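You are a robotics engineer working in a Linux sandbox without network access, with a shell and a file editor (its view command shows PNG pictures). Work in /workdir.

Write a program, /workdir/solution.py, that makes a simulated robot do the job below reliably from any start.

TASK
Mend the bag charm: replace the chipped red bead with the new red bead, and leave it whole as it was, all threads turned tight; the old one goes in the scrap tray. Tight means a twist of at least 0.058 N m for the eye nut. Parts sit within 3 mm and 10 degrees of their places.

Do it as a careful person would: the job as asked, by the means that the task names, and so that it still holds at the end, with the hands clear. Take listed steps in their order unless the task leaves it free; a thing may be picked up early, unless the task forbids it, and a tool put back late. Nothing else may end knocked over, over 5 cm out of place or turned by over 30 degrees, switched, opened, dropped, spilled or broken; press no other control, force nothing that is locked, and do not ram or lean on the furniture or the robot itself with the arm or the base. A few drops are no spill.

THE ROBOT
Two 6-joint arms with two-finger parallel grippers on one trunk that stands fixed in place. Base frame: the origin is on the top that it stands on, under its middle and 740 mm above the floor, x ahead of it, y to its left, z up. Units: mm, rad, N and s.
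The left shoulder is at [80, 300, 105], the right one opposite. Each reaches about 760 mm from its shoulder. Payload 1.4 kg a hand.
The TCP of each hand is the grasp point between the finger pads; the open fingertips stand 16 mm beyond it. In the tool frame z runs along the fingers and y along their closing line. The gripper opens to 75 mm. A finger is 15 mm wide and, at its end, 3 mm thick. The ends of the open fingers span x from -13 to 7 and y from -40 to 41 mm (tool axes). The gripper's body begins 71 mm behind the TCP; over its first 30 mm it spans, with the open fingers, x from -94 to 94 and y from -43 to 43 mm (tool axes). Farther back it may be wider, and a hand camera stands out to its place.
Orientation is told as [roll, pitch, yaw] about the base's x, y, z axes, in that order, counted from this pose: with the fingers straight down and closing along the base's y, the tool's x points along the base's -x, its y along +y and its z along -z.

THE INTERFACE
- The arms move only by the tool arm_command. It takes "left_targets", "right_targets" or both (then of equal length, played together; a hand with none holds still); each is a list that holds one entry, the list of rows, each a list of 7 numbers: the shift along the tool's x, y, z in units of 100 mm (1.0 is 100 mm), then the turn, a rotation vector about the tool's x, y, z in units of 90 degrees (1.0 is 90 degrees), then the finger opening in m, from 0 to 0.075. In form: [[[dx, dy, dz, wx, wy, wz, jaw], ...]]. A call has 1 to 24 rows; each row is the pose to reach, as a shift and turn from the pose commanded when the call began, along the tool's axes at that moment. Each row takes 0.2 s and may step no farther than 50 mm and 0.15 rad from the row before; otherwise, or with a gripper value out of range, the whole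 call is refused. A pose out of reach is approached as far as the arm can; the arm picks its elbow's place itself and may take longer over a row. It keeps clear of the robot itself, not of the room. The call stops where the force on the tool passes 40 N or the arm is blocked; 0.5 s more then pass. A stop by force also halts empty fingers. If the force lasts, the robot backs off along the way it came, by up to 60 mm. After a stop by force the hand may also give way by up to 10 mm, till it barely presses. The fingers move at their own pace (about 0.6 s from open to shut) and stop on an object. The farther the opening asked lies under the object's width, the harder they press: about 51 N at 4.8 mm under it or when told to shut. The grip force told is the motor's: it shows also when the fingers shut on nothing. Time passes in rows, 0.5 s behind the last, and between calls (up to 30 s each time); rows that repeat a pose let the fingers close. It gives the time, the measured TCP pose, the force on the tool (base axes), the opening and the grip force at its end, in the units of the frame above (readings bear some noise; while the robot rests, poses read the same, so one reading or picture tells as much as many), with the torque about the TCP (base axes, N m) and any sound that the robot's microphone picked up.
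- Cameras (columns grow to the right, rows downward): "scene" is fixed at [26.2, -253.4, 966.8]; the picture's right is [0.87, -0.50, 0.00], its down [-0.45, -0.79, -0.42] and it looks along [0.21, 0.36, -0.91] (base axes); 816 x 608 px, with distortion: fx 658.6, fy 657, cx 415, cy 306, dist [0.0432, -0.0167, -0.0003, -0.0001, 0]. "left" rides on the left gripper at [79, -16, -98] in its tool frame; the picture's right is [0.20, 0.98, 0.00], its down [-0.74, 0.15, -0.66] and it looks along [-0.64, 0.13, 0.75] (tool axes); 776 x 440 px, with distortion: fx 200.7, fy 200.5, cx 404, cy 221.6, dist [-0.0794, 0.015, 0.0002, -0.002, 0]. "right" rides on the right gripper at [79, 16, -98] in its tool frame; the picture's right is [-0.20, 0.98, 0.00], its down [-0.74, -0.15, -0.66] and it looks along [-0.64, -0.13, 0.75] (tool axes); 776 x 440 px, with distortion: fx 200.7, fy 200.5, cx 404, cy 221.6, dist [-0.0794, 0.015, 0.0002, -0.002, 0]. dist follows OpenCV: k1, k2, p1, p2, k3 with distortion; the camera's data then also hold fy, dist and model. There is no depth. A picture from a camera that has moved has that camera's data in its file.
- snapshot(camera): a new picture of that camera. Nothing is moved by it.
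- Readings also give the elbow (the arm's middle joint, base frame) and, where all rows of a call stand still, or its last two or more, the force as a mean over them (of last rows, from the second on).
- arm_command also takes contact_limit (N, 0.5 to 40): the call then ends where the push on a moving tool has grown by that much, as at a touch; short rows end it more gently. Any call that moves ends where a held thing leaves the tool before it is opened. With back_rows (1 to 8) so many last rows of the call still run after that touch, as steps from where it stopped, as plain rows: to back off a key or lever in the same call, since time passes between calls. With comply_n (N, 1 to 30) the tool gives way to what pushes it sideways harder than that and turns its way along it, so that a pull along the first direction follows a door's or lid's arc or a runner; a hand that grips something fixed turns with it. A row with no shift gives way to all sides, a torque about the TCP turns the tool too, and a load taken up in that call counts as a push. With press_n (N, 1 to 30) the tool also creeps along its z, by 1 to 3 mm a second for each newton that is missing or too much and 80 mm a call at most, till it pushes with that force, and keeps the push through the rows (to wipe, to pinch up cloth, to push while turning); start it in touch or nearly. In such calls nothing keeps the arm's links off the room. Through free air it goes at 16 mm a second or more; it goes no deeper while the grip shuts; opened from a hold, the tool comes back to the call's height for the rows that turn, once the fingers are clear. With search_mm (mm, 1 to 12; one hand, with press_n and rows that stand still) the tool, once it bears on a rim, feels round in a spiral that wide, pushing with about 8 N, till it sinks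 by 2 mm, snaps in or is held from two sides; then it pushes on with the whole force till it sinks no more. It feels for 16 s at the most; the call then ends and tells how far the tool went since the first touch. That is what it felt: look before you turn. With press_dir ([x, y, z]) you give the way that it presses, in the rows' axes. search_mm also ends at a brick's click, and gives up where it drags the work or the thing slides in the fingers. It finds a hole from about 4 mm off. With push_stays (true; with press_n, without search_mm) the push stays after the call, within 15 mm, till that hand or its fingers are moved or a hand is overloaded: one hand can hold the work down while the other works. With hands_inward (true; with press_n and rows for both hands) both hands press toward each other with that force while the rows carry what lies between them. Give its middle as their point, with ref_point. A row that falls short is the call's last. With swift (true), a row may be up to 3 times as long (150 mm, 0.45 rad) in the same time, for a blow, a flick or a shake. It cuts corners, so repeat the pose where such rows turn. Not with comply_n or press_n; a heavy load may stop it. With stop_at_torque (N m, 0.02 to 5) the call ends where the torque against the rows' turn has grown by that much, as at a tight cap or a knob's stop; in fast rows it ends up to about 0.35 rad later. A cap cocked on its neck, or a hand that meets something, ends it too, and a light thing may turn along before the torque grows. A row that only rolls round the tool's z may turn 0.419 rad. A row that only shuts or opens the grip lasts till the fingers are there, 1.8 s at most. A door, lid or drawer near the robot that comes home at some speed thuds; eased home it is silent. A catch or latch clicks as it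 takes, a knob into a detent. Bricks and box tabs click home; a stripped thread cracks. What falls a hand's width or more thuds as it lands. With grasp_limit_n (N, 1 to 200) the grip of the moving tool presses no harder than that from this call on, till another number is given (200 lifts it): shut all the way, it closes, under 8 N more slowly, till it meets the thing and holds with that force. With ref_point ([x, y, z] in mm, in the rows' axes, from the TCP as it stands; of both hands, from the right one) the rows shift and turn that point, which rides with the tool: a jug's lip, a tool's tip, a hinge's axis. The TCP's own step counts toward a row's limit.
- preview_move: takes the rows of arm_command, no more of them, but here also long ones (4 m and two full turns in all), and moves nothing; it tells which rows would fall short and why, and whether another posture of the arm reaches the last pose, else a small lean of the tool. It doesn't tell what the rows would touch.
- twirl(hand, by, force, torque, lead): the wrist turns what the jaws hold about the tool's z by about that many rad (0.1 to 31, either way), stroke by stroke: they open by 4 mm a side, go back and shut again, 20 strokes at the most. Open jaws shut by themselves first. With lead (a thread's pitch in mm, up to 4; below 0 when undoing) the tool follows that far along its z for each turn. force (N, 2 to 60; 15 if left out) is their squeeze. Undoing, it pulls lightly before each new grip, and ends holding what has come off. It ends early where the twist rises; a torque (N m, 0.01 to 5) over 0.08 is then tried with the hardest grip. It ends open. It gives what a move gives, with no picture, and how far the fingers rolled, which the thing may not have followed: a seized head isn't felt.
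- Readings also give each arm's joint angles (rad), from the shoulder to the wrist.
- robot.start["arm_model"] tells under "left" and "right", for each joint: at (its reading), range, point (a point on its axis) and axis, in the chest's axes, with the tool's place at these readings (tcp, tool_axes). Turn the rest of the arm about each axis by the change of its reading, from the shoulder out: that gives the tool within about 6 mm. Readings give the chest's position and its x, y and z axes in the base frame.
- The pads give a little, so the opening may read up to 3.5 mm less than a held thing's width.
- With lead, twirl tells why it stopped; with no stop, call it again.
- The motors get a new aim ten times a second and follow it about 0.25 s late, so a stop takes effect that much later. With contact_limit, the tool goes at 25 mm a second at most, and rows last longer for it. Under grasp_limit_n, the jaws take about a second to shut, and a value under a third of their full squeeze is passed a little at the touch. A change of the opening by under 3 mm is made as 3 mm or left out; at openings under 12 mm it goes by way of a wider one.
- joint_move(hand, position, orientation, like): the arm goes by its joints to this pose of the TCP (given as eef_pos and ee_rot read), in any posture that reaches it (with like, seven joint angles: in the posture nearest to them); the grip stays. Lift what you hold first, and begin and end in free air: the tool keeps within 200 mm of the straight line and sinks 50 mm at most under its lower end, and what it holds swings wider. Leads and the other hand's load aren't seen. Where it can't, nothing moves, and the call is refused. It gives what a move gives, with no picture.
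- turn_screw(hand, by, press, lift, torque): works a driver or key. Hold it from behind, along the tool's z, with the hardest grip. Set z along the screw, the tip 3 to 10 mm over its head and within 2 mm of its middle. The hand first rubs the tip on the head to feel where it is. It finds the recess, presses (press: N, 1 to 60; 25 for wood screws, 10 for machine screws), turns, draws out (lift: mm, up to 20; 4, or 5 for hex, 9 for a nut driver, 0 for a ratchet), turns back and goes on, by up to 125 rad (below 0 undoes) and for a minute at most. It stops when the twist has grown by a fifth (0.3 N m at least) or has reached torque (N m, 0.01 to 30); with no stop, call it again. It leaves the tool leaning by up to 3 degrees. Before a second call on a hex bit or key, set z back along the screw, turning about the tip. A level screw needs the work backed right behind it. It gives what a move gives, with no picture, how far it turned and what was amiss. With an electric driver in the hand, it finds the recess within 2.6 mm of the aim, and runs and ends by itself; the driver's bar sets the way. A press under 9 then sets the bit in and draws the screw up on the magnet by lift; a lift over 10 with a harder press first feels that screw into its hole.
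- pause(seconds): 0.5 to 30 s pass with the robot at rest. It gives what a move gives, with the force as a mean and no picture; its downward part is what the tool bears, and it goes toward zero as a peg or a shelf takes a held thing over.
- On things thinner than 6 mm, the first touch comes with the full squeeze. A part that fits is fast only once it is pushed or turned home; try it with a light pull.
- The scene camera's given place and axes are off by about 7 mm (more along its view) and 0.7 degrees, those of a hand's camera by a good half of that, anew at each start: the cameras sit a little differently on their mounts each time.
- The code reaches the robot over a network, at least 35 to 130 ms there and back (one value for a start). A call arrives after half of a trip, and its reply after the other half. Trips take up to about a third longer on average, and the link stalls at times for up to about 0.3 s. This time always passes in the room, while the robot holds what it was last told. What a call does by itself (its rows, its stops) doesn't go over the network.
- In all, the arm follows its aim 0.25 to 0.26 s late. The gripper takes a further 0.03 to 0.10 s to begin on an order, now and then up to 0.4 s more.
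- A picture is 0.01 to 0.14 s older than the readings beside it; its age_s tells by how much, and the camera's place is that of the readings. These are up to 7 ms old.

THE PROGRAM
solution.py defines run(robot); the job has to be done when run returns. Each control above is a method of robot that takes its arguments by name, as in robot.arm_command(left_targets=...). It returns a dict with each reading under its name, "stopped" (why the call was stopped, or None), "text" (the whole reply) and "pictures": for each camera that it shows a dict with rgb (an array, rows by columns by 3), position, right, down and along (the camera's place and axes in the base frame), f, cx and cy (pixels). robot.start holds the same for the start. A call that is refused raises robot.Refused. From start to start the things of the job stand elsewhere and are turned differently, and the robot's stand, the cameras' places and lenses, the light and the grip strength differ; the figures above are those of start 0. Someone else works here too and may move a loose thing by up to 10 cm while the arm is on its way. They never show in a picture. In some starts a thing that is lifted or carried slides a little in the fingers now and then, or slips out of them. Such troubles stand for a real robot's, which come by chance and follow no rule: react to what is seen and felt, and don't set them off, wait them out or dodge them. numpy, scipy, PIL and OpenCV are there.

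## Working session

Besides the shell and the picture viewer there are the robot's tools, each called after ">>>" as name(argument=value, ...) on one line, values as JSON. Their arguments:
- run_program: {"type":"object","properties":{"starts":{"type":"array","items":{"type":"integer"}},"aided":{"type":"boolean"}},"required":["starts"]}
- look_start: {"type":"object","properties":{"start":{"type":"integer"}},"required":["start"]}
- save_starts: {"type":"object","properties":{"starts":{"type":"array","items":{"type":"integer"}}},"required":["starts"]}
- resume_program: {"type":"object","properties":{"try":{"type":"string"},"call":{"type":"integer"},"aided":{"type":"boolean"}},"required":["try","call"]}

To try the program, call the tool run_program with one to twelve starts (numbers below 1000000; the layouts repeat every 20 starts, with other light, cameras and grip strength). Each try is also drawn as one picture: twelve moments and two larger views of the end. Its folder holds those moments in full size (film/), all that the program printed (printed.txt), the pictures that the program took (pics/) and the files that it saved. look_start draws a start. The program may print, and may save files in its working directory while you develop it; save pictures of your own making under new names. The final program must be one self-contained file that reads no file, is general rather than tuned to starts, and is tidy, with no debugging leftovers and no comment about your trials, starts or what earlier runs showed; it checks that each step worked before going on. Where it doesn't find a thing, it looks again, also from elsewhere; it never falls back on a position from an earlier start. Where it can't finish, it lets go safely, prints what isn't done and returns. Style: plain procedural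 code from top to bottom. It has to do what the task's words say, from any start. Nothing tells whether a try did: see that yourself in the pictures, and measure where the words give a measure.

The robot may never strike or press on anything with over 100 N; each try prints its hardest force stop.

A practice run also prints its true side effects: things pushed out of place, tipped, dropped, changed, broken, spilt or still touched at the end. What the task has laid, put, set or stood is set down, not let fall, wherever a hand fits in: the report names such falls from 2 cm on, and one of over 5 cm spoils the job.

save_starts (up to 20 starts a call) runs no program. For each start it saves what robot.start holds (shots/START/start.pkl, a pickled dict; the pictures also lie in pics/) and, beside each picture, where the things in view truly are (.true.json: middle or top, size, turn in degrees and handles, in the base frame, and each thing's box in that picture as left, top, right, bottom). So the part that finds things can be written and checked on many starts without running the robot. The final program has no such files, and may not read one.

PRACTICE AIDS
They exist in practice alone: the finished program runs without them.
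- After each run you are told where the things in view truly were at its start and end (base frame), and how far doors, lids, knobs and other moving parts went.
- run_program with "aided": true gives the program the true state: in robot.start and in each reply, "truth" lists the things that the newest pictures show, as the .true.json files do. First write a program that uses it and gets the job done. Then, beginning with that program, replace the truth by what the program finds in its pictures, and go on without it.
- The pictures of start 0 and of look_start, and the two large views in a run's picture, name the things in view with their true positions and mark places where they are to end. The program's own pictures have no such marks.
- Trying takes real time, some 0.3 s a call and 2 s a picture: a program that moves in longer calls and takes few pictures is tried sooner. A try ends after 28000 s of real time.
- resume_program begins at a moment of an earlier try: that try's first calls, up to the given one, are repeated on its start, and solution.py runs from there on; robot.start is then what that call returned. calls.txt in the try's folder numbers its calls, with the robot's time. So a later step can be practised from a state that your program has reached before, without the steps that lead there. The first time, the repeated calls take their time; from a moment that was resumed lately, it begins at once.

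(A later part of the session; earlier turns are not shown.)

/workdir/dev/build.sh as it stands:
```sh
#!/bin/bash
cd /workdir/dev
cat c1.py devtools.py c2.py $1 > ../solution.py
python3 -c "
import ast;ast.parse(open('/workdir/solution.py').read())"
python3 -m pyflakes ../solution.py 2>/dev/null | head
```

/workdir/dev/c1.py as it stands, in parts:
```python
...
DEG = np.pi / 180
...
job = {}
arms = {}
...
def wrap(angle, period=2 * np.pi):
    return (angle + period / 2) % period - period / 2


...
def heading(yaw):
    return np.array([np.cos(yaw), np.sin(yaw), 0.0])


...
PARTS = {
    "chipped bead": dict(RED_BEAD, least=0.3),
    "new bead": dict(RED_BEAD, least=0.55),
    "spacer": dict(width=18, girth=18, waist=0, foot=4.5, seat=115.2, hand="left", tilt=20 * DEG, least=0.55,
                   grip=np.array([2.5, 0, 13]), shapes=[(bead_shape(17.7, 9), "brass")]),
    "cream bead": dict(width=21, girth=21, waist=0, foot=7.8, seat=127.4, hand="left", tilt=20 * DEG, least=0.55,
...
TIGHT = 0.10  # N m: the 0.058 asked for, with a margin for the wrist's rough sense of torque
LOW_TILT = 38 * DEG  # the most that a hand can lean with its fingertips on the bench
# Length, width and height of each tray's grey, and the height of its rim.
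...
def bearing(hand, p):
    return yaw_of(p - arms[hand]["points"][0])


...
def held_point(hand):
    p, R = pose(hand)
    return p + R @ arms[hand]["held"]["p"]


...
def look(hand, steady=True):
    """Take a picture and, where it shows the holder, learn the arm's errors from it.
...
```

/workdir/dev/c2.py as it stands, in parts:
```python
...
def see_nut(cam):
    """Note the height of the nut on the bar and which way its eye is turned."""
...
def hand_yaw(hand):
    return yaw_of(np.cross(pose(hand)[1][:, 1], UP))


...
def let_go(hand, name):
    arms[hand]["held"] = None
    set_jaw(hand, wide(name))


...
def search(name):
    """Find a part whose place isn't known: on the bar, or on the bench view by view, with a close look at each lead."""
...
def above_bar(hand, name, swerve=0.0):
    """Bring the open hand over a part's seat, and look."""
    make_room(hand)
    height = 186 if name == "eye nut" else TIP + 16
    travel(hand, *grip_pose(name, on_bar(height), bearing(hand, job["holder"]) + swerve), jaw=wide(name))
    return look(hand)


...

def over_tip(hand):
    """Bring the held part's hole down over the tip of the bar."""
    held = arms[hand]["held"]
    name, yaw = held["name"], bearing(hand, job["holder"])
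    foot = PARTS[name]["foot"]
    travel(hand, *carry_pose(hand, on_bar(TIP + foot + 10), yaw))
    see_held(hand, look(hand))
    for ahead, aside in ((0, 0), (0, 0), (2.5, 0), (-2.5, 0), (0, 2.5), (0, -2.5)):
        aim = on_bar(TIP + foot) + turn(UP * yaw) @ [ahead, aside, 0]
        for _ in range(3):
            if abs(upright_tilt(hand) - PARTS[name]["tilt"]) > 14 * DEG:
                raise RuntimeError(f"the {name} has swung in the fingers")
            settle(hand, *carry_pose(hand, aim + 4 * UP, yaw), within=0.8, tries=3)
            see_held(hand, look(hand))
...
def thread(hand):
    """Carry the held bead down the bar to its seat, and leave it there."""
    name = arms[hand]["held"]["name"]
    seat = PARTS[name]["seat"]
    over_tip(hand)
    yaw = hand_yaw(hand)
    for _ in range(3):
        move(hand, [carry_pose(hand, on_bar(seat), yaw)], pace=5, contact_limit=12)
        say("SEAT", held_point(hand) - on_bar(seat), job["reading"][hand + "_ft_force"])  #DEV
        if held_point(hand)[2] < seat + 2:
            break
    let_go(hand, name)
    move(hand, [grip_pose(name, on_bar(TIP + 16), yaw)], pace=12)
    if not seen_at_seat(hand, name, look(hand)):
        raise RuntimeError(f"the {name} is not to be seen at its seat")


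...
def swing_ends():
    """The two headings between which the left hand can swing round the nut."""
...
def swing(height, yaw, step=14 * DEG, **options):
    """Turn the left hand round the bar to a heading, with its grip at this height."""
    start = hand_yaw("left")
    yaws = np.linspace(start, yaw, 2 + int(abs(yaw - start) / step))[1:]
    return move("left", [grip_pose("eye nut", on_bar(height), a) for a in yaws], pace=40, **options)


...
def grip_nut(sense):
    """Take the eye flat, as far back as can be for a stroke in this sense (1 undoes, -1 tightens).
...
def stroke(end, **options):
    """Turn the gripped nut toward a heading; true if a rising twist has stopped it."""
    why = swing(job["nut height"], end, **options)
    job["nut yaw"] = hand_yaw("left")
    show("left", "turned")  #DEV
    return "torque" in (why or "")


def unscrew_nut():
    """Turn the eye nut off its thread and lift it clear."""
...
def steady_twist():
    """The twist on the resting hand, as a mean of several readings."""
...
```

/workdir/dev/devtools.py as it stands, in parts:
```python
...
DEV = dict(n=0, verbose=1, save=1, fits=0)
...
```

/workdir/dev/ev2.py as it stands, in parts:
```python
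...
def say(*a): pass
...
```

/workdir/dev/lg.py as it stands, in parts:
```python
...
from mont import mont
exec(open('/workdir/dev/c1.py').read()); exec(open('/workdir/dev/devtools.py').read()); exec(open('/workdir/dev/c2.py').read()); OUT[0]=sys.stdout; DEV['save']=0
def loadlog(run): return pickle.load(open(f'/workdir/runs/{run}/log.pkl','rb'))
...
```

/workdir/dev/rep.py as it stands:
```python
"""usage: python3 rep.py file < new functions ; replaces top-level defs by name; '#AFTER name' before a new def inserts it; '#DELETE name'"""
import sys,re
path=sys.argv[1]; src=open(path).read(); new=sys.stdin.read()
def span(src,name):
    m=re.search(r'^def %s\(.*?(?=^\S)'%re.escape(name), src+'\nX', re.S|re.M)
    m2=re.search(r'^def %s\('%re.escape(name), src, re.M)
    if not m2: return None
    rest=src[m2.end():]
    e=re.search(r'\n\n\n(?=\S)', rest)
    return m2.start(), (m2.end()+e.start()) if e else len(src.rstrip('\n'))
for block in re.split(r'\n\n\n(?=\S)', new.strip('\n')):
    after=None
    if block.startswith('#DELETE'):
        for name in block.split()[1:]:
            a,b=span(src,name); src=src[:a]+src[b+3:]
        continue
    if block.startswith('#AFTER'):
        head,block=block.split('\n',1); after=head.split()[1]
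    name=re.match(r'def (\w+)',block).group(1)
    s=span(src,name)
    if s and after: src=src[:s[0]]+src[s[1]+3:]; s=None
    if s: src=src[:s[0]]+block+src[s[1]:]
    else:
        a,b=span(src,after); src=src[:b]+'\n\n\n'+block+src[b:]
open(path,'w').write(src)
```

```bash
cd /workdir/dev && python3 rep.py c2.py <<'EOF'
def approach_nut():
    """Look at the charm from three sides, which teaches the arm's errors, and note how the nut sits."""
    above_bar("left", "eye nut")
    middle = bearing("left", job["holder"])
    yaws = []
    for yaw in (middle + 55 * DEG, middle, middle - 55 * DEG):
        swing(184, yaw, step=25 * DEG)
        if see_nut(look("left")):
            yaws.append(job["nut yaw"])
    if not yaws:
        raise RuntimeError("the eye nut is not to be seen on the bar")
    job["nut yaw"] = yaws[0] + np.median(wrap(np.array(yaws) - yaws[0], np.pi))
    job.setdefault("first nut yaw", job["nut yaw"])


#AFTER steady_twist
def starting_heading():
    """The heading at which to set the nut on, so that it comes tight with its eye turned as it was at first."""
    middle = bearing("left", job["holder"])
    return middle + np.clip(wrap(job["first nut yaw"] + PAST_SEAT - middle, np.pi), -40 * DEG, 40 * DEG)


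def tighten_nut():
    """Run the eye nut down in long strokes and, once it bears, in short ones until it is tight and turned as at first."""
    if arms["left"]["held"]:
        job["nut height"], end = held_point("left")[2], swing_ends()[0]
    else:
        approach_nut()
        end = grip_nut(-1)
    friction, felt = [0.03], [0.0]
    for _ in range(50):
        if end is None:
            felt.append(steady_twist() - np.median(friction))
            break
        bears = felt[-1] > TIGHT / 2 or stroke(end, stop_at_torque=TIGHT)
        if bears:
            to_go = (hand_yaw("left") - job["first nut yaw"] - 5 * DEG) % np.pi + 5 * DEG
            stroke(max(end, hand_yaw("left") - to_go / np.ceil(to_go / (18 * DEG))))
            felt.append(steady_twist() - np.median(friction))
            as_at_first = abs(wrap(job["nut yaw"] - job["first nut yaw"], np.pi)) < 5 * DEG
            if as_at_first and np.mean(felt[-2:]) > TIGHT or felt[-1] > 2.5 * TIGHT:
                break
        else:
            friction.append(steady_twist())
        if not bears or hand_yaw("left") - end < 5 * DEG:
            let_go("left", "eye nut")
            end = grip_nut(-1)
    else:
        raise RuntimeError("the eye nut does not come tight")
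    print("friction %.3f" % np.median(friction), len(friction), "felt", np.array(felt))  #DEV
    let_go("left", "eye nut")
    if see_nut(look("left")) and job["nut height"] > PARTS["eye nut"]["seat"] + 1.8:
        unscrew_nut()
        raise RuntimeError("the eye nut jammed above its seat")
    print(f"The eye nut is down on its seat and took a twist of {felt[-1]:.2f} N m.")
EOF
python3 - <<'EOF'
s=open('/workdir/dev/c2.py').read()
s=s.replace('''def over_tip(hand):
    """Bring the held part's hole down over the tip of the bar."""
    held = arms[hand]["held"]
    name, yaw = held["name"], bearing(hand, job["holder"])
    foot = PARTS[name]["foot"]
''','''def over_tip(hand, yaw):
    """Bring the held part's hole down over the tip of the bar, with the hand at this heading."""
    held = arms[hand]["held"]
    name = held["name"]
    foot = PARTS[name]["foot"]
''')
s=s.replace('''    seat = PARTS[name]["seat"]
    over_tip(hand)
''','''    seat = PARTS[name]["seat"]
    over_tip(hand, bearing(hand, job["holder"]))
''')
s=s.replace('''        over_tip(hand)
    else:''','''        over_tip(hand, starting_heading())
    else:''')
open('/workdir/dev/c2.py','w').write(s)
s=open('/workdir/dev/c1.py').read()
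s=s.replace('''LOW_TILT =''','''PAST_SEAT = 64 * DEG  # the nut meets its seat whole turns after it is set on, and is tight this much further
LOW_TILT =''',1)
open('/workdir/dev/c1.py','w').write(s)
EOF
grep -n "over_tip(" c2.py; bash build.sh
```

```text
751:def over_tip(hand, yaw):
787:    over_tip(hand, bearing(hand, job["holder"]))
953:        over_tip(hand, starting_heading())
```

>>> run_program(starts=[82,83,84,85,86,87,88,89,90,93])

```text
start 82: the program ran to its end; ended at 667 s after 480 calls; force stops 0; side effects: none; picture: runs/035_start82/film.png
truly, at the start (base frame, mm): wooden bead middle [255.0, 50.0, 50.0], turned -90.0 degrees; turquoise bead middle [255.0, 50.0, 69.0], turned -90.0 degrees; brass spacer bead middle [255.0, 50.0, 83.0], turned -90.0 degrees; red bead middle [276.0, -85.0, 16.0], turned -112.0 degrees; brass spacer bead middle [255.0, 50.0, 115.0], turned -90.0 degrees; cream bead middle [255.0, 50.0, 128.0], turned -90.0 degrees; eye nut middle [255.0, 50.0, 152.0], turned -90.0 degrees; chipped red bead middle [255.0, 50.0, 99.0], turned -90.0 degrees; charm scrap top [280.0, -210.0, 4.0], turned -90.0 degrees; bead sorting tray middle [285.0, 245.0, 5.0], turned -90.0 degrees; scrap tray middle [280.0, -210.0, 9.0], turned -90.0 degrees; new bead tray middle [276.0, -85.0, 5.0], turned -112.0 degrees; charm bar middle [255.0, 50.0, 80.0], turned -90.0 degrees; leaflet middle [627.0, 50.0, 203.0], turned -90.0 degrees
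truly, at the end (base frame, mm): wooden bead middle [254.0, 50.0, 50.0], turned -92.0 degrees; turquoise bead middle [254.0, 50.0, 69.0], turned -92.0 degrees; brass spacer bead middle [254.0, 50.0, 83.0], turned -93.0 degrees; red bead middle [255.0, 50.0, 99.0], turned -143.0 degrees; brass spacer bead middle [254.0, 50.0, 115.0], turned -90.0 degrees; cream bead middle [254.0, 50.0, 128.0], turned -91.0 degrees; eye nut middle [255.0, 50.0, 152.0], turned -90.0 degrees; chipped red bead middle [285.0, -205.0, 16.0], turned -84.0 degrees; charm scrap top [280.0, -210.0, 4.0], turned -90.0 degrees; bead sorting tray middle [287.0, 246.0, 5.0], turned -90.0 degrees; scrap tray middle [280.0, -210.0, 9.0], turned -90.0 degrees; charm bar middle [255.0, 50.0, 80.0], turned -92.0 degrees; new bead tray middle [276.0, -85.0, 5.0], turned -112.0 degrees; leaflet middle [627.0, 50.0, 203.0], turned -90.0 degrees
friction 0.020 13 felt [0.   0.12 0.13 0.16]
The eye nut is down on its seat and took a twist of 0.16 N m.
The charm is mended, and the chipped bead lies in the scrap tray.

start 83: the program ran to its end; ended at 624 s after 455 calls; force stops 0; side effects: none; picture: runs/035_start83/film.png
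truly, at the start (base frame, mm): wooden bead middle [255.0, 100.0, 50.0], turned -90.0 degrees; turquoise bead middle [255.0, 100.0, 69.0], turned -90.0 degrees; red bead middle [273.0, -17.0, 16.0], turned -89.0 degrees; brass spacer bead middle [255.0, 100.0, 115.0], turned -90.0 degrees; cream bead middle [255.0, 100.0, 128.0], turned -90.0 degrees; eye nut middle [255.0, 100.0, 152.0], turned -90.0 degrees; chipped red bead middle [255.0, 100.0, 99.0], turned -90.0 degrees; charm scrap top [280.0, -160.0, 4.0], turned -90.0 degrees; bead sorting tray middle [285.0, 295.0, 5.0], turned -90.0 degrees; scrap tray middle [280.0, -160.0, 9.0], turned -90.0 degrees; leaflet middle [627.0, 100.0, 203.0], turned -90.0 degrees; new bead tray middle [273.0, -17.0, 5.0], turned -89.0 degrees
truly, at the end (base frame, mm): wooden bead middle [255.0, 100.0, 50.0], turned -90.0 degrees; turquoise bead middle [255.0, 100.0, 69.0], turned -90.0 degrees; brass spacer bead middle [255.0, 100.0, 83.0], turned -90.0 degrees; red bead middle [255.0, 100.0, 99.0], turned -126.0 degrees; brass spacer bead middle [255.0, 100.0, 115.0], turned -87.0 degrees; cream bead middle [255.0, 100.0, 128.0], turned -91.0 degrees; eye nut middle [255.0, 100.0, 152.0], turned -90.0 degrees; chipped red bead middle [285.0, -153.0, 16.0], turned -74.0 degrees; charm scrap top [280.0, -160.0, 4.0], turned -90.0 degrees; bead sorting tray middle [285.0, 295.0, 5.0], turned -90.0 degrees; scrap tray middle [280.0, -160.0, 9.0], turned -90.0 degrees; charm bar middle [255.0, 100.0, 80.0], turned -92.0 degrees; new bead tray middle [272.0, -17.0, 5.0], turned -89.0 degrees; leaflet middle [627.0, 100.0, 203.0], turned -90.0 degrees
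friction 0.030 13 felt [0.   0.1  0.14 0.16]
The eye nut is down on its seat and took a twist of 0.16 N m.
The charm is mended, and the chipped bead lies in the scrap tray.

start 84: the program ran to its end; ended at 620 s after 461 calls; force stops 0; side effects: none; picture: runs/035_start84/film.png
truly, at the start (base frame, mm): wooden bead middle [255.0, 50.0, 50.0], turned -90.0 degrees; turquoise bead middle [255.0, 50.0, 69.0], turned -90.0 degrees; brass spacer bead middle [255.0, 50.0, 83.0], turned -90.0 degrees; red bead middle [292.0, -76.0, 16.0], turned -83.0 degrees; brass spacer bead middle [255.0, 50.0, 115.0], turned -90.0 degrees; cream bead middle [255.0, 50.0, 128.0], turned -90.0 degrees; eye nut middle [255.0, 50.0, 152.0], turned -90.0 degrees; chipped red bead middle [255.0, 50.0, 99.0], turned -90.0 degrees; charm scrap top [280.0, -210.0, 4.0], turned -90.0 degrees; bead sorting tray middle [285.0, 245.0, 5.0], turned -90.0 degrees; scrap tray middle [280.0, -210.0, 9.0], turned -90.0 degrees; new bead tray middle [292.0, -76.0, 5.0], turned -83.0 degrees; leaflet middle [616.0, 120.0, 203.0], turned -90.0 degrees; charm bar middle [255.0, 50.0, 80.0], turned -90.0 degrees
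truly, at the end (base frame, mm): wooden bead middle [255.0, 50.0, 50.0], turned -96.0 degrees; turquoise bead middle [255.0, 50.0, 69.0], turned -96.0 degrees; brass spacer bead middle [255.0, 50.0, 83.0], turned -96.0 degrees; red bead middle [255.0, 50.0, 99.0], turned -128.0 degrees; brass spacer bead middle [255.0, 50.0, 115.0], turned -88.0 degrees; cream bead middle [255.0, 50.0, 128.0], turned -103.0 degrees; eye nut middle [255.0, 50.0, 152.0], turned -88.0 degrees; chipped red bead middle [284.0, -203.0, 16.0], turned -69.0 degrees; charm scrap top [280.0, -210.0, 4.0], turned -90.0 degrees; bead sorting tray middle [285.0, 245.0, 5.0], turned -90.0 degrees; scrap tray middle [280.0, -210.0, 9.0], turned -90.0 degrees; charm bar middle [255.0, 50.0, 80.0], turned -92.0 degrees; new bead tray middle [292.0, -76.0, 5.0], turned -83.0 degrees; leaflet middle [616.0, 120.0, 203.0], turned -90.0 degrees
friction 0.021 13 felt [0.   0.13 0.14 0.14]
The eye nut is down on its seat and took a twist of 0.14 N m.
The charm is mended, and the chipped bead lies in the scrap tray.

start 85: the program ran to its end; ended at 621 s after 440 calls; force stops 0; side effects: none; picture: runs/035_start85/film.png
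truly, at the start (base frame, mm): wooden bead middle [255.0, 150.0, 50.0], turned -90.0 degrees; turquoise bead middle [255.0, 150.0, 69.0], turned -90.0 degrees; brass spacer bead middle [255.0, 150.0, 83.0], turned -90.0 degrees; red bead middle [301.0, 12.0, 16.0], turned -66.0 degrees; brass spacer bead middle [255.0, 150.0, 115.0], turned -90.0 degrees; cream bead middle [255.0, 150.0, 128.0], turned -90.0 degrees; eye nut middle [255.0, 150.0, 152.0], turned -90.0 degrees; chipped red bead middle [255.0, 150.0, 99.0], turned -90.0 degrees; charm scrap top [280.0, -110.0, 4.0], turned -90.0 degrees; bead sorting tray middle [285.0, 345.0, 5.0], turned -90.0 degrees; charm bar middle [255.0, 150.0, 80.0], turned -90.0 degrees; scrap tray middle [280.0, -110.0, 9.0], turned -90.0 degrees; leaflet middle [615.0, 172.0, 203.0], turned -90.0 degrees; new bead tray middle [301.0, 12.0, 5.0], turned -66.0 degrees
truly, at the end (base frame, mm): wooden bead middle [255.0, 150.0, 50.0], turned -95.0 degrees; turquoise bead middle [255.0, 150.0, 69.0], turned -95.0 degrees; brass spacer bead middle [255.0, 150.0, 83.0], turned -95.0 degrees; red bead middle [255.0, 151.0, 99.0], turned -96.0 degrees; brass spacer bead middle [255.0, 151.0, 115.0], turned -96.0 degrees; cream bead middle [255.0, 151.0, 128.0], turned -97.0 degrees; eye nut middle [255.0, 150.0, 152.0], turned -87.0 degrees; chipped red bead middle [284.0, -101.0, 16.0], turned -70.0 degrees; charm scrap top [280.0, -110.0, 4.0], turned -90.0 degrees; bead sorting tray middle [285.0, 345.0, 5.0], turned -90.0 degrees; charm bar middle [255.0, 150.0, 80.0], turned -92.0 degrees; scrap tray middle [280.0, -110.0, 9.0], turned -90.0 degrees; leaflet middle [615.0, 172.0, 203.0], turned -90.0 degrees; new bead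 tray middle [300.0, 12.0, 5.0], turned -65.0 degrees
friction 0.027 13 felt [0.   0.11 0.13 0.15]
The eye nut is down on its seat and took a twist of 0.15 N m.
The charm is mended, and the chipped bead lies in the scrap tray.

start 86: the program ran to its end; ended at 597 s after 454 calls; force stops 0; side effects: none; picture: runs/035_start86/film.png
truly, at the start (base frame, mm): wooden bead middle [205.0, 50.0, 50.0], turned -90.0 degrees; turquoise bead middle [205.0, 50.0, 69.0], turned -90.0 degrees; brass spacer bead middle [205.0, 50.0, 83.0], turned -90.0 degrees; red bead middle [177.0, -81.0, 16.0], turned -123.0 degrees; brass spacer bead middle [205.0, 50.0, 115.0], turned -90.0 degrees; cream bead middle [205.0, 50.0, 128.0], turned -90.0 degrees; eye nut middle [205.0, 50.0, 152.0], turned -90.0 degrees; chipped red bead middle [205.0, 50.0, 99.0], turned -90.0 degrees; charm scrap top [230.0, -210.0, 4.0], turned -90.0 degrees; bead sorting tray middle [235.0, 245.0, 5.0], turned -90.0 degrees; scrap tray middle [230.0, -210.0, 9.0], turned -90.0 degrees; leaflet middle [577.0, 50.0, 203.0], turned -90.0 degrees; charm bar middle [205.0, 50.0, 80.0], turned -90.0 degrees; new bead tray middle [177.0, -81.0, 5.0], turned -123.0 degrees
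truly, at the end (base frame, mm): wooden bead middle [205.0, 50.0, 50.0], turned -94.0 degrees; turquoise bead middle [205.0, 50.0, 69.0], turned -94.0 degrees; brass spacer bead middle [205.0, 50.0, 83.0], turned -94.0 degrees; red bead middle [205.0, 50.0, 99.0], turned -149.0 degrees; brass spacer bead middle [205.0, 50.0, 115.0], turned -98.0 degrees; cream bead middle [205.0, 50.0, 128.0], turned -99.0 degrees; eye nut middle [205.0, 50.0, 152.0], turned -87.0 degrees; chipped red bead middle [235.0, -204.0, 16.0], turned -84.0 degrees; charm scrap top [230.0, -210.0, 4.0], turned -90.0 degrees; bead sorting tray middle [235.0, 245.0, 5.0], turned -90.0 degrees; scrap tray middle [230.0, -210.0, 9.0], turned -90.0 degrees; new bead tray middle [177.0, -81.0, 5.0], turned -123.0 degrees; charm bar middle [205.0, 50.0, 80.0], turned -92.0 degrees; leaflet middle [577.0, 50.0, 203.0], turned -90.0 degrees
friction 0.023 13 felt [0.   0.11 0.15 0.15]
The eye nut is down on its seat and took a twist of 0.15 N m.
The charm is mended, and the chipped bead lies in the scrap tray.

start 87: the program ran to its end; ended at 629 s after 468 calls; force stops 0; side effects: none; picture: runs/035_start87/film.png
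truly, at the start (base frame, mm): wooden bead middle [255.0, 100.0, 50.0], turned -90.0 degrees; turquoise bead middle [255.0, 100.0, 69.0], turned -90.0 degrees; brass spacer bead middle [255.0, 100.0, 83.0], turned -90.0 degrees; red bead middle [330.0, -32.0, 16.0], turned -88.0 degrees; brass spacer bead middle [255.0, 100.0, 115.0], turned -90.0 degrees; cream bead middle [255.0, 100.0, 128.0], turned -90.0 degrees; eye nut middle [255.0, 100.0, 152.0], turned -90.0 degrees; chipped red bead middle [255.0, 100.0, 99.0], turned -90.0 degrees; charm scrap top [151.0, 65.0, 4.0], turned 173.0 degrees; bead sorting tray middle [285.0, 295.0, 5.0], turned -90.0 degrees; charm bar middle [255.0, 100.0, 80.0], turned -90.0 degrees; new bead tray middle [330.0, -32.0, 5.0], turned -88.0 degrees; leaflet middle [627.0, 100.0, 203.0], turned -90.0 degrees; scrap tray middle [151.0, 65.0, 9.0], turned 173.0 degrees
truly, at the end (base frame, mm): wooden bead middle [255.0, 100.0, 50.0], turned -96.0 degrees; turquoise bead middle [255.0, 100.0, 69.0], turned -96.0 degrees; brass spacer bead middle [255.0, 100.0, 83.0], turned -96.0 degrees; red bead middle [255.0, 100.0, 99.0], turned -120.0 degrees; brass spacer bead middle [255.0, 100.0, 115.0], turned -96.0 degrees; cream bead middle [255.0, 100.0, 128.0], turned -95.0 degrees; eye nut middle [255.0, 100.0, 152.0], turned -88.0 degrees; chipped red bead middle [157.0, 70.0, 16.0], turned -107.0 degrees; charm scrap top [151.0, 65.0, 4.0], turned 173.0 degrees; bead sorting tray middle [287.0, 297.0, 5.0], turned -90.0 degrees; charm bar middle [255.0, 100.0, 80.0], turned -92.0 degrees; scrap tray middle [151.0, 65.0, 9.0], turned 173.0 degrees; leaflet middle [627.0, 100.0, 203.0], turned -90.0 degrees; new bead tray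 middle [330.0, -32.0, 5.0], turned -88.0 degrees
friction 0.013 13 felt [0.   0.11 0.11 0.17]
The eye nut is down on its seat and took a twist of 0.17 N m.
The charm is mended, and the chipped bead lies in the scrap tray.

start 88: the program ran to its end; ended at 623 s after 468 calls; force stops 0; side effects: none; picture: runs/035_start88/film.png
truly, at the start (base frame, mm): wooden bead middle [255.0, 100.0, 50.0], turned -90.0 degrees; turquoise bead middle [255.0, 100.0, 69.0], turned -90.0 degrees; brass spacer bead middle [255.0, 100.0, 83.0], turned -90.0 degrees; red bead middle [211.0, -25.0, 16.0], turned -107.0 degrees; brass spacer bead middle [255.0, 100.0, 115.0], turned -90.0 degrees; cream bead middle [255.0, 100.0, 128.0], turned -90.0 degrees; eye nut middle [255.0, 100.0, 152.0], turned -90.0 degrees; chipped red bead middle [255.0, 100.0, 99.0], turned -90.0 degrees; charm scrap top [280.0, -160.0, 4.0], turned -90.0 degrees; bead sorting tray middle [285.0, 295.0, 5.0], turned -90.0 degrees; scrap tray middle [280.0, -160.0, 9.0], turned -90.0 degrees; charm bar middle [255.0, 100.0, 80.0], turned -90.0 degrees; leaflet middle [621.0, 76.0, 203.0], turned -89.0 degrees; new bead tray middle [211.0, -25.0, 5.0], turned -107.0 degrees
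truly, at the end (base frame, mm): wooden bead middle [255.0, 100.0, 50.0], turned -90.0 degrees; turquoise bead middle [255.0, 100.0, 69.0], turned -90.0 degrees; brass spacer bead middle [255.0, 100.0, 83.0], turned -90.0 degrees; red bead middle [255.0, 100.0, 99.0], turned -129.0 degrees; brass spacer bead middle [255.0, 100.0, 115.0], turned -82.0 degrees; cream bead middle [255.0, 100.0, 128.0], turned -83.0 degrees; eye nut middle [255.0, 100.0, 152.0], turned -90.0 degrees; chipped red bead middle [286.0, -153.0, 16.0], turned -75.0 degrees; charm scrap top [280.0, -160.0, 4.0], turned -90.0 degrees; bead sorting tray middle [285.0, 295.0, 5.0], turned -90.0 degrees; scrap tray middle [280.0, -160.0, 9.0], turned -90.0 degrees; charm bar middle [255.0, 100.0, 80.0], turned -92.0 degrees; new bead tray middle [211.0, -25.0, 5.0], turned -107.0 degrees; leaflet middle [621.0, 76.0, 203.0], turned -89.0 degrees
friction 0.021 13 felt [0.   0.1  0.11 0.12]
The eye nut is down on its seat and took a twist of 0.12 N m.
The charm is mended, and the chipped bead lies in the scrap tray.

start 89: the program ran to its end; ended at 636 s after 487 calls; force stops 0; side effects: none; picture: runs/035_start89/film.png
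truly, at the start (base frame, mm): wooden bead middle [255.0, 0.0, 50.0], turned -90.0 degrees; turquoise bead middle [255.0, 0.0, 69.0], turned -90.0 degrees; brass spacer bead middle [255.0, 0.0, 83.0], turned -90.0 degrees; red bead middle [335.0, -138.0, 16.0], turned -97.0 degrees; brass spacer bead middle [255.0, 0.0, 115.0], turned -90.0 degrees; cream bead middle [255.0, 0.0, 128.0], turned -90.0 degrees; eye nut middle [255.0, 0.0, 152.0], turned -90.0 degrees; chipped red bead middle [255.0, 0.0, 99.0], turned -90.0 degrees; charm scrap top [280.0, -260.0, 4.0], turned -90.0 degrees; scrap tray middle [280.0, -260.0, 9.0], turned -90.0 degrees; bead sorting tray middle [285.0, 195.0, 5.0], turned -90.0 degrees; new bead tray middle [335.0, -138.0, 5.0], turned -97.0 degrees; charm bar middle [255.0, 0.0, 80.0], turned -90.0 degrees; leaflet middle [627.0, 0.0, 203.0], turned -90.0 degrees
truly, at the end (base frame, mm): wooden bead middle [255.0, 0.0, 50.0], turned -90.0 degrees; turquoise bead middle [254.0, 0.0, 69.0], turned -90.0 degrees; brass spacer bead middle [254.0, 0.0, 83.0], turned -90.0 degrees; red bead middle [255.0, 1.0, 99.0], turned -116.0 degrees; brass spacer bead middle [255.0, 1.0, 115.0], turned -89.0 degrees; cream bead middle [255.0, 1.0, 128.0], turned -99.0 degrees; eye nut middle [255.0, 0.0, 152.0], turned -89.0 degrees; chipped red bead middle [284.0, -256.0, 16.0], turned -90.0 degrees; charm scrap top [280.0, -260.0, 4.0], turned -90.0 degrees; scrap tray middle [280.0, -260.0, 9.0], turned -90.0 degrees; bead sorting tray middle [285.0, 195.0, 5.0], turned -90.0 degrees; new bead tray middle [335.0, -138.0, 5.0], turned -97.0 degrees; charm bar middle [255.0, 0.0, 80.0], turned -92.0 degrees
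friction 0.015 13 felt [0.   0.11 0.15 0.15]
The eye nut is down on its seat and took a twist of 0.15 N m.
The charm is mended, and the chipped bead lies in the scrap tray.

start 90: the program ran to its end; ended at 18 s after 15 calls; force stops 0; side effects: none; picture: runs/035_start90/film.png
truly, at the start (base frame, mm): wooden bead middle [255.0, 150.0, 50.0], turned -90.0 degrees; turquoise bead middle [255.0, 150.0, 69.0], turned -90.0 degrees; brass spacer bead middle [255.0, 150.0, 83.0], turned -90.0 degrees; red bead middle [208.0, 19.0, 16.0], turned -115.0 degrees; brass spacer bead middle [255.0, 150.0, 115.0], turned -90.0 degrees; cream bead middle [255.0, 150.0, 128.0], turned -90.0 degrees; eye nut middle [255.0, 150.0, 152.0], turned -90.0 degrees; chipped red bead middle [255.0, 150.0, 99.0], turned -90.0 degrees; bead sorting tray middle [285.0, 345.0, 5.0], turned -90.0 degrees; charm bar middle [255.0, 150.0, 80.0], turned -90.0 degrees; scrap tray middle [280.0, -110.0, 9.0], turned -90.0 degrees; leaflet middle [627.0, 150.0, 203.0], turned -90.0 degrees; new bead tray middle [208.0, 19.0, 5.0], turned -115.0 degrees
truly, at the end (base frame, mm): wooden bead middle [255.0, 150.0, 50.0], turned -90.0 degrees; turquoise bead middle [255.0, 150.0, 69.0], turned -90.0 degrees; brass spacer bead middle [255.0, 150.0, 83.0], turned -90.0 degrees; red bead middle [208.0, 19.0, 16.0], turned -115.0 degrees; brass spacer bead middle [255.0, 150.0, 115.0], turned -90.0 degrees; cream bead middle [255.0, 150.0, 128.0], turned -90.0 degrees; eye nut middle [255.0, 150.0, 152.0], turned -90.0 degrees; chipped red bead middle [255.0, 150.0, 99.0], turned -90.0 degrees; charm scrap top [280.0, -110.0, 4.0], turned -90.0 degrees; bead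 sorting tray middle [285.0, 345.0, 5.0], turned -90.0 degrees; charm bar middle [255.0, 150.0, 80.0], turned -90.0 degrees; scrap tray middle [280.0, -110.0, 9.0], turned -90.0 degrees; new bead tray middle [208.0, 19.0, 5.0], turned -115.0 degrees; leaflet middle [627.0, 150.0, 203.0], turned -90.0 degrees
Stopped: the charm's holder or the scrap tray is not to be seen. Not done: new bead -> aside; eye nut -> aside; cream bead -> aside; spacer -> aside; chipped bead -> scrap tray; new bead -> bar; spacer -> bar; cream bead -> bar; eye nut -> bar

start 93: the program ran to its end; ended at 652 s after 487 calls; force stops 0; side effects: none; picture: runs/035_start93/film.png
truly, at the start (base frame, mm): wooden bead middle [255.0, 0.0, 50.0], turned -90.0 degrees; turquoise bead middle [255.0, 0.0, 69.0], turned -90.0 degrees; brass spacer bead middle [255.0, 0.0, 83.0], turned -90.0 degrees; red bead middle [308.0, -134.0, 16.0], turned -71.0 degrees; brass spacer bead middle [255.0, 0.0, 115.0], turned -90.0 degrees; cream bead middle [255.0, 0.0, 128.0], turned -90.0 degrees; eye nut middle [255.0, 0.0, 152.0], turned -90.0 degrees; chipped red bead middle [255.0, 0.0, 99.0], turned -90.0 degrees; charm scrap top [280.0, -260.0, 4.0], turned -90.0 degrees; scrap tray middle [280.0, -260.0, 9.0], turned -90.0 degrees; bead sorting tray middle [285.0, 195.0, 5.0], turned -90.0 degrees; new bead tray middle [308.0, -134.0, 5.0], turned -71.0 degrees; charm bar middle [255.0, 0.0, 80.0], turned -90.0 degrees; leaflet middle [627.0, 0.0, 203.0], turned -90.0 degrees
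truly, at the end (base frame, mm): wooden bead middle [255.0, 0.0, 50.0], turned -89.0 degrees; turquoise bead middle [255.0, 0.0, 69.0], turned -89.0 degrees; brass spacer bead middle [255.0, 0.0, 83.0], turned -89.0 degrees; red bead middle [255.0, 0.0, 99.0], turned -98.0 degrees; brass spacer bead middle [255.0, 0.0, 115.0], turned -89.0 degrees; cream bead middle [255.0, 0.0, 128.0], turned -92.0 degrees; eye nut middle [255.0, 0.0, 152.0], turned -89.0 degrees; chipped red bead middle [286.0, -256.0, 16.0], turned -86.0 degrees; charm scrap top [280.0, -260.0, 4.0], turned -90.0 degrees; scrap tray middle [280.0, -260.0, 9.0], turned -90.0 degrees; bead sorting tray middle [285.0, 195.0, 5.0], turned -90.0 degrees; new bead tray middle [308.0, -134.0, 5.0], turned -71.0 degrees; charm bar middle [255.0, 0.0, 80.0], turned -92.0 degrees
friction 0.018 13 felt [0.   0.1  0.15 0.16]
The eye nut is down on its seat and took a twist of 0.16 N m.
The charm is mended, and the chipped bead lies in the scrap tray.
```

```bash
cd /workdir && cut -c1-220 runs/035_start90/say.txt; ls runs/035_start90/pics; python3 -c "
import cv2,numpy as np,glob
fs=sorted(glob.glob('runs/035_start90/pics/*.png')); fs=[f for f in fs if 'scene' not in f][-6:]
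ims=[cv2.imread(f)[::-1,::-1] for f in fs]; print(fs)
o=np.vstack([np.hstack(ims[i:i+2]) for i in (0,2,4)])
cv2.imwrite('dev/v.png',o)"
```

```text
[   2.0 c2] FIT fingers [ 0.52  4.07 -2.93] 0.0:31/31 0.1:38/40
[   2.0 c2] RECT 80 0.72 1.0
[   2.0 c3] FIT look left [ 0.21  0.16 -0.22 -0.47  0.49 -0.26] (132, 135) 0.84
[   2.0 c3] RECT 140 0.87 0.9
[   2.0 c3] TRAY sorting tray [ 36. 195.   0.] -2 True
[   4.8 c5] FIT fingers [ -0.72  -2.01 -15.33] 0.0:42/44 0.1:36/37
[   6.4 c7] FIT fingers [ -0.67  -1.84 -15.46] 0.0:44/44 0.1:33/37
[   8.0 c9] FIT fingers [ -0.74  -1.96 -15.33] 0.0:41/44 0.1:36/37
[   9.8 c11] FIT fingers [ -0.7   -2.06 -15.25] 0.0:42/44 0.1:34/37
[  12.2 c13] FIT fingers [ -0.74  -2.02 -15.34] 0.0:36/44 0.1:36/37
[  12.2 c13] SETBACK the charm's holder or the scrap tray is not to be seen
000_left.json
000_left.png
000_right.json
000_right.png
000_scene.json
000_scene.png
002_left.json
002_left.png
003_left.json
003_left.png
005_right.json
005_right.png
008_right.json
008_right.png
010_right.json
010_right.png
012_right.json
012_right.png
015_right.json
015_right.png
['runs/035_start90/pics/003_left.png', 'runs/035_start90/pics/005_right.png', 'runs/035_start90/pics/008_right.png', 'runs/035_start90/pics/010_right.png', 'runs/035_start90/pics/012_right.png', 'runs/035_start90/pics/015_right.png']
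```

View /workdir/dev/v.png

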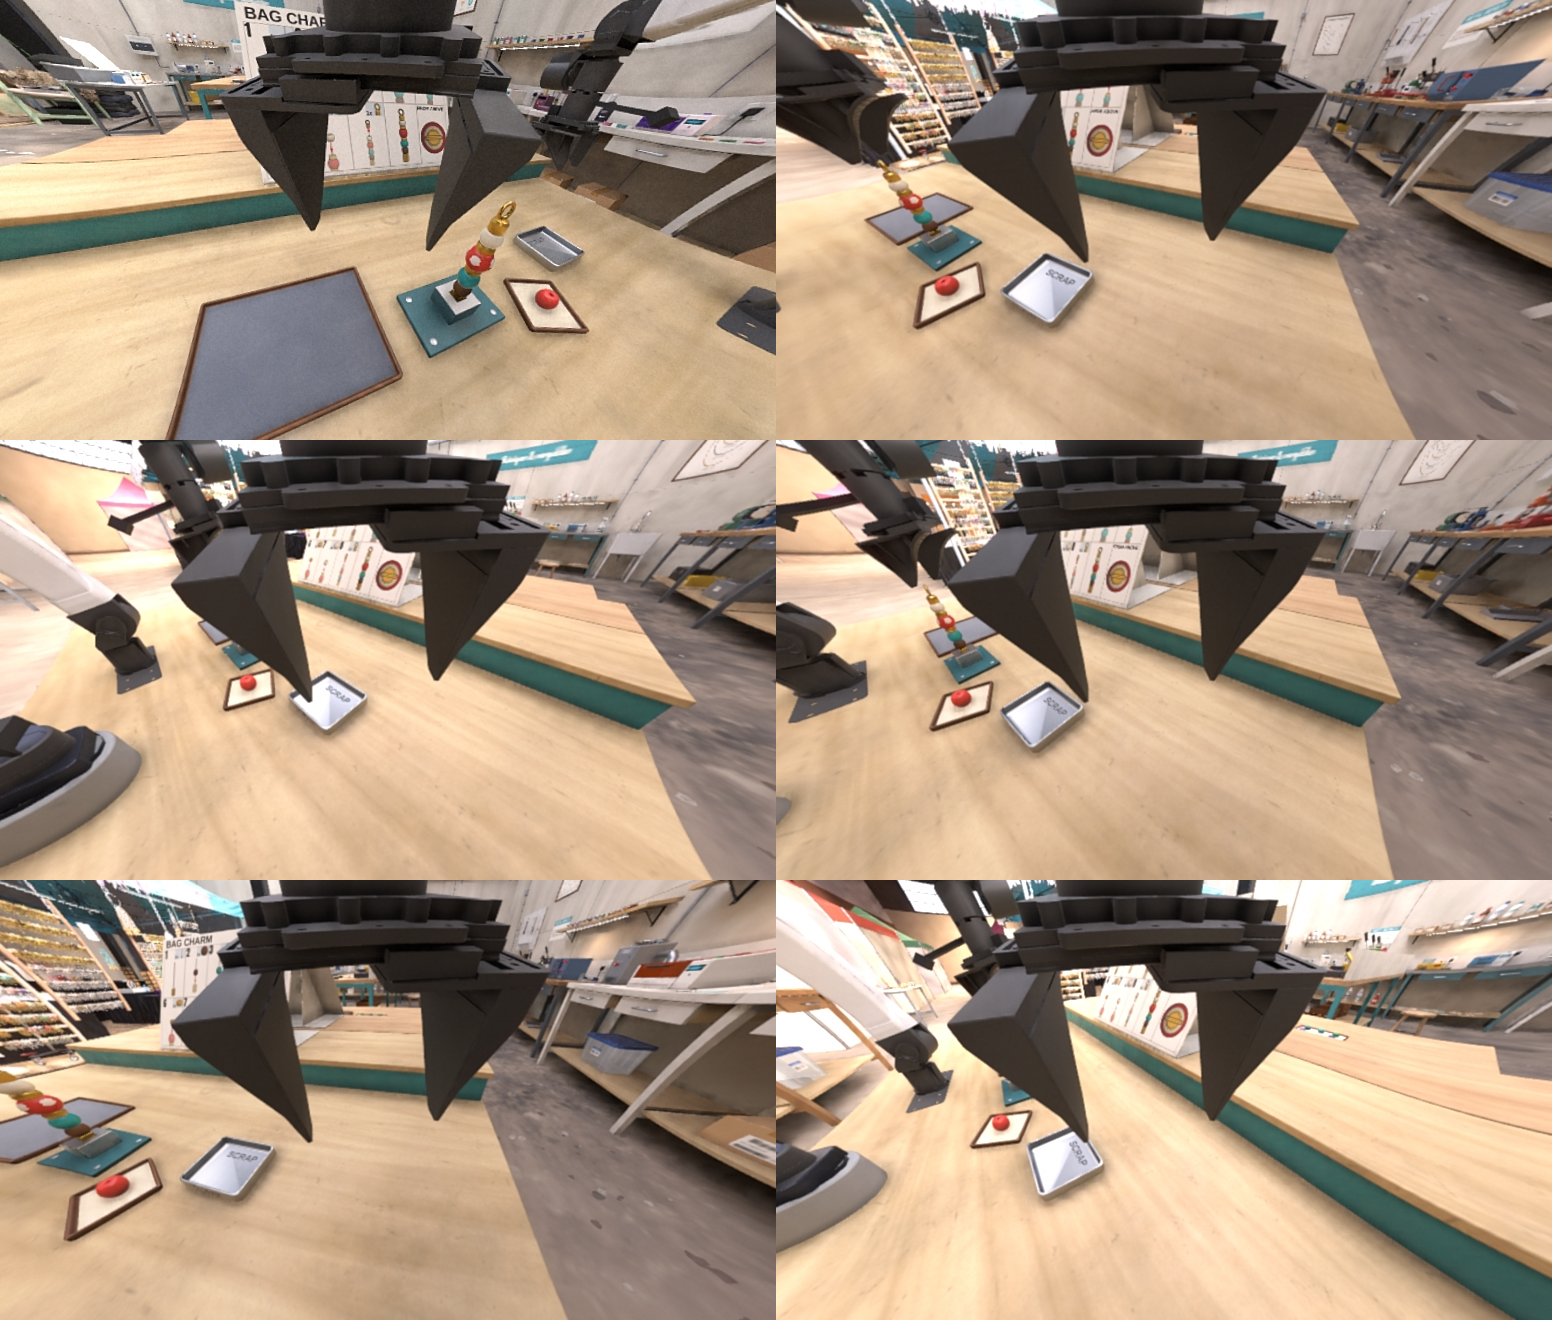

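```bash
cd /workdir/dev && python3 - <<'EOF'
import re,glob,numpy as np
D={}
for f in sorted(glob.glob('/workdir/runs/0[23]*/say.txt')):
    s=f.split('/')[3].split('start')[1]
    v=[]
    for l in open(f):
        if 'FIT fingers' in l:
            x=np.array(re.search(r'fingers \[(.*?)\]',l).group(1).split(),float); m=[int(a)/int(b) for a,b in re.findall(r':(\d+)/(\d+)',l)]
            v.append(np.r_[x,min(m)])
    if v: D[s]=v
A=np.array([x for v in D.values() for x in v[:2]])
print(len(D),A.std(0),np.sort(abs(A[:,0]))[-5:],np.sort(abs(A[:,1]))[-5:],np.sort(A[:,2])[[0,1,2,3,-4,-3,-2,-1]],np.sort(A[:,3])[:8],[ (s,len(v)) for s,v in D.items() if len(v)>2])
EOF
ls /workdir/dev; sed -n 1,40p ev2.py
```

```text
56 [2.52571141 2.44591473 4.43155019 0.0817635 ] [5.76 5.8  6.02 6.05 6.88] [5.16 5.67 5.72 6.73 8.12] [-15.33 -13.89  -8.9   -8.83   7.76   8.56  10.04  10.4 ] [0.57142857 0.60714286 0.64516129 0.74285714 0.75862069 0.75862069
 0.76666667 0.76666667] [('29', 3), ('89', 3), ('90', 6)]
build.sh
c1.py
c1_022.py
c1_old.py
c2.py
c2_022.py
c2_pre.py
cal.pkl
devtools.py
e1.py
e10.py
e11.py
e2.py
e3.py
e3b.py
e4.py
e5.py
e6.py
e6h.py
e7.py
e8.py
e9.py
ev1.py
ev1r.py
ev2.py
ev2r.py
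ev3.py
ev4.py
kin.py
kin_part.py
layouts.pkl
lg.py
lib0.py
mont.py
rep.py
s1.py
t1.py
t10.py
t11.py
t2.py
t3.py
t3b.py
t4.py
t5.py
t6.py
t7.py
t8.py
t9.py
trk.py
v.png
v1.py
v2.py
v3.py
v4.py
v5.py
v6.py
v7.py
v8.py
v9.py
vis0.py
x_base.py
x_drop.py
x_prev.py
x_slip.py
x_tight.py
x_torque.py
import sys,glob,time,os
os.environ['OMP_NUM_THREADS']='1'
sys.path.insert(0,'/workdir/dev')
exec(open('/workdir/dev/lg.py').read())
cv2.setNumThreads(1)
from multiprocessing import Pool
def say(*a): pass
C=[]
def dev_candidate(name,cam,p,R,share,hidden):
    shapes=part_bodies(name,cam,p,R); hole=-1
    if shapes[-1][1]=='hole':
        x,_,m=fit_outlines(lambda x:[(cam,seen_from(cam,placed(shapes,p+0.01*x[0],R))+seen_from(cam,blank(hidden)))],[0],[1.5])
        hole=matched_share(m,0,[len(shapes)-1])
    C.append((p,R,share,stands_out(name,cam,p,R,hidden),in_clear_view(cam,p),hole))
PARTS_LEAST={k:v['least'] for k,v in PARTS.items()}
for v in PARTS.values(): v['least']=2
def one(run):
    out=[]; L=loadlog(run)
    for k,e in enumerate(L):
        if 'holder' not in e['job'] or len(e['job']['trays'])<2: continue
        h=e['hand']
        cam=restore(e); z=pose(h)[0][2]; d=apart(pose(h)[0],job['holder'])
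        if d<40 and k%12: continue
        if z<45: continue
        cam=fixed(e); known=dict(job['loose'])
        for name in ('eye nut','spacer','cream bead','new bead','chipped bead'):
            if name=='chipped bead' and name not in known: continue
            C.clear(); job['loose']={o:v for o,v in known.items() if o!=name}
            if name in known: job['last seen'][name]=known[name][0]
            see_anew(h,name,cam); hit=False
            for p,R,share,so,clear,hole in C:
                dd=apart(p,known[name][0]) if name in known else 999; hit|=dd<15
                out.append((run,e['n'],name,dd,share,so,np.degrees(np.arccos(min(1,R[2,2]))),np.linalg.norm(p-cam['p']),clear,hole,p-job['holder']))
            if name in known and not hit and in_clear_view(cam,known[name][0]):
                q=(known[name][0]-cam['p'])@cam['R']; u=pixels(cam,q)
                if uncovered(cam,hand_bodies(h)+charm_bodies())[int(u[1]),int(u[0])]: out.append((run,e['n'],name,-1,0,0,0,np.linalg.norm(q),True,-1,known[name][0]-job['holder']))
    return out
runs=[os.path.basename(d) for d in sorted(glob.glob('/workdir/runs/022_start*'))]+['020_start25','020_start27']
with Pool(2) as P: res=sum(P.map(one,runs),[])
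pickle.dump(res,open('/tmp/ev2.pkl','wb'))
```

>>> save_starts(starts=[200,201,202,203,204,205,206,207,208,209,210,211,212,213,214,215,216,217,218,219])

```text
shots/200: start.pkl, pics/000_scene.true.json, pics/000_right.true.json, pics/000_left.true.json
shots/201: start.pkl, pics/000_scene.true.json, pics/000_right.true.json, pics/000_left.true.json
shots/202: start.pkl, pics/000_scene.true.json, pics/000_right.true.json, pics/000_left.true.json
shots/203: start.pkl, pics/000_scene.true.json, pics/000_right.true.json, pics/000_left.true.json
shots/204: start.pkl, pics/000_scene.true.json, pics/000_right.true.json, pics/000_left.true.json
shots/205: start.pkl, pics/000_scene.true.json, pics/000_right.true.json, pics/000_left.true.json
shots/206: start.pkl, pics/000_scene.true.json, pics/000_right.true.json, pics/000_left.true.json
shots/207: start.pkl, pics/000_scene.true.json, pics/000_right.true.json, pics/000_left.true.json
shots/208: start.pkl, pics/000_scene.true.json, pics/000_right.true.json, pics/000_left.true.json
shots/209: start.pkl, pics/000_scene.true.json, pics/000_right.true.json, pics/000_left.true.json
shots/210: start.pkl, pics/000_scene.true.json, pics/000_right.true.json, pics/000_left.true.json
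shots/211: start.pkl, pics/000_scene.true.json, pics/000_right.true.json, pics/000_left.true.json
shots/212: start.pkl, pics/000_scene.true.json, pics/000_right.true.json, pics/000_left.true.json
shots/213: start.pkl, pics/000_scene.true.json, pics/000_right.true.json, pics/000_left.true.json
shots/214: start.pkl, pics/000_scene.true.json, pics/000_right.true.json, pics/000_left.true.json
shots/215: start.pkl, pics/000_scene.true.json, pics/000_right.true.json, pics/000_left.true.json
shots/216: start.pkl, pics/000_scene.true.json, pics/000_right.true.json, pics/000_left.true.json
shots/217: start.pkl, pics/000_scene.true.json, pics/000_right.true.json, pics/000_left.true.json
shots/218: start.pkl, pics/000_scene.true.json, pics/000_right.true.json, pics/000_left.true.json
shots/219: start.pkl, pics/000_scene.true.json, pics/000_right.true.json, pics/000_left.true.json
```

>>> save_starts(starts=[220,221,222,223,224,225,226,227,228,229,230,231,232,233,234,235,236,237,238,239])

```text
shots/220: start.pkl, pics/000_scene.true.json, pics/000_right.true.json, pics/000_left.true.json
shots/221: start.pkl, pics/000_scene.true.json, pics/000_right.true.json, pics/000_left.true.json
shots/222: start.pkl, pics/000_scene.true.json, pics/000_right.true.json, pics/000_left.true.json
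shots/223: start.pkl, pics/000_scene.true.json, pics/000_right.true.json, pics/000_left.true.json
shots/224: start.pkl, pics/000_scene.true.json, pics/000_right.true.json, pics/000_left.true.json
shots/225: start.pkl, pics/000_scene.true.json, pics/000_right.true.json, pics/000_left.true.json
shots/226: start.pkl, pics/000_scene.true.json, pics/000_right.true.json, pics/000_left.true.json
shots/227: start.pkl, pics/000_scene.true.json, pics/000_right.true.json, pics/000_left.true.json
shots/228: start.pkl, pics/000_scene.true.json, pics/000_right.true.json, pics/000_left.true.json
shots/229: start.pkl, pics/000_scene.true.json, pics/000_right.true.json, pics/000_left.true.json
shots/230: start.pkl, pics/000_scene.true.json, pics/000_right.true.json, pics/000_left.true.json
shots/231: start.pkl, pics/000_scene.true.json, pics/000_right.true.json, pics/000_left.true.json
shots/232: start.pkl, pics/000_scene.true.json, pics/000_right.true.json, pics/000_left.true.json
shots/233: start.pkl, pics/000_scene.true.json, pics/000_right.true.json, pics/000_left.true.json
shots/234: start.pkl, pics/000_scene.true.json, pics/000_right.true.json, pics/000_left.true.json
shots/235: start.pkl, pics/000_scene.true.json, pics/000_right.true.json, pics/000_left.true.json
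shots/236: start.pkl, pics/000_scene.true.json, pics/000_right.true.json, pics/000_left.true.json
shots/237: start.pkl, pics/000_scene.true.json, pics/000_right.true.json, pics/000_left.true.json
shots/238: start.pkl, pics/000_scene.true.json, pics/000_right.true.json, pics/000_left.true.json
shots/239: start.pkl, pics/000_scene.true.json, pics/000_right.true.json, pics/000_left.true.json
```

>>> save_starts(starts=[240,241,242,243,244,245,246,247,248,249,250,251,252,253,254,255,256,257,258,259])

```text
shots/240: start.pkl, pics/000_scene.true.json, pics/000_right.true.json, pics/000_left.true.json
shots/241: start.pkl, pics/000_scene.true.json, pics/000_right.true.json, pics/000_left.true.json
shots/242: start.pkl, pics/000_scene.true.json, pics/000_right.true.json, pics/000_left.true.json
shots/243: start.pkl, pics/000_scene.true.json, pics/000_right.true.json, pics/000_left.true.json
shots/244: start.pkl, pics/000_scene.true.json, pics/000_right.true.json, pics/000_left.true.json
shots/245: start.pkl, pics/000_scene.true.json, pics/000_right.true.json, pics/000_left.true.json
shots/246: start.pkl, pics/000_scene.true.json, pics/000_right.true.json, pics/000_left.true.json
shots/247: start.pkl, pics/000_scene.true.json, pics/000_right.true.json, pics/000_left.true.json
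shots/248: start.pkl, pics/000_scene.true.json, pics/000_right.true.json, pics/000_left.true.json
shots/249: start.pkl, pics/000_scene.true.json, pics/000_right.true.json, pics/000_left.true.json
shots/250: start.pkl, pics/000_scene.true.json, pics/000_right.true.json, pics/000_left.true.json
shots/251: start.pkl, pics/000_scene.true.json, pics/000_right.true.json, pics/000_left.true.json
shots/252: start.pkl, pics/000_scene.true.json, pics/000_right.true.json, pics/000_left.true.json
shots/253: start.pkl, pics/000_scene.true.json, pics/000_right.true.json, pics/000_left.true.json
shots/254: start.pkl, pics/000_scene.true.json, pics/000_right.true.json, pics/000_left.true.json
shots/255: start.pkl, pics/000_scene.true.json, pics/000_right.true.json, pics/000_left.true.json
shots/256: start.pkl, pics/000_scene.true.json, pics/000_right.true.json, pics/000_left.true.json
shots/257: start.pkl, pics/000_scene.true.json, pics/000_right.true.json, pics/000_left.true.json
shots/258: start.pkl, pics/000_scene.true.json, pics/000_right.true.json, pics/000_left.true.json
shots/259: start.pkl, pics/000_scene.true.json, pics/000_right.true.json, pics/000_left.true.json
```

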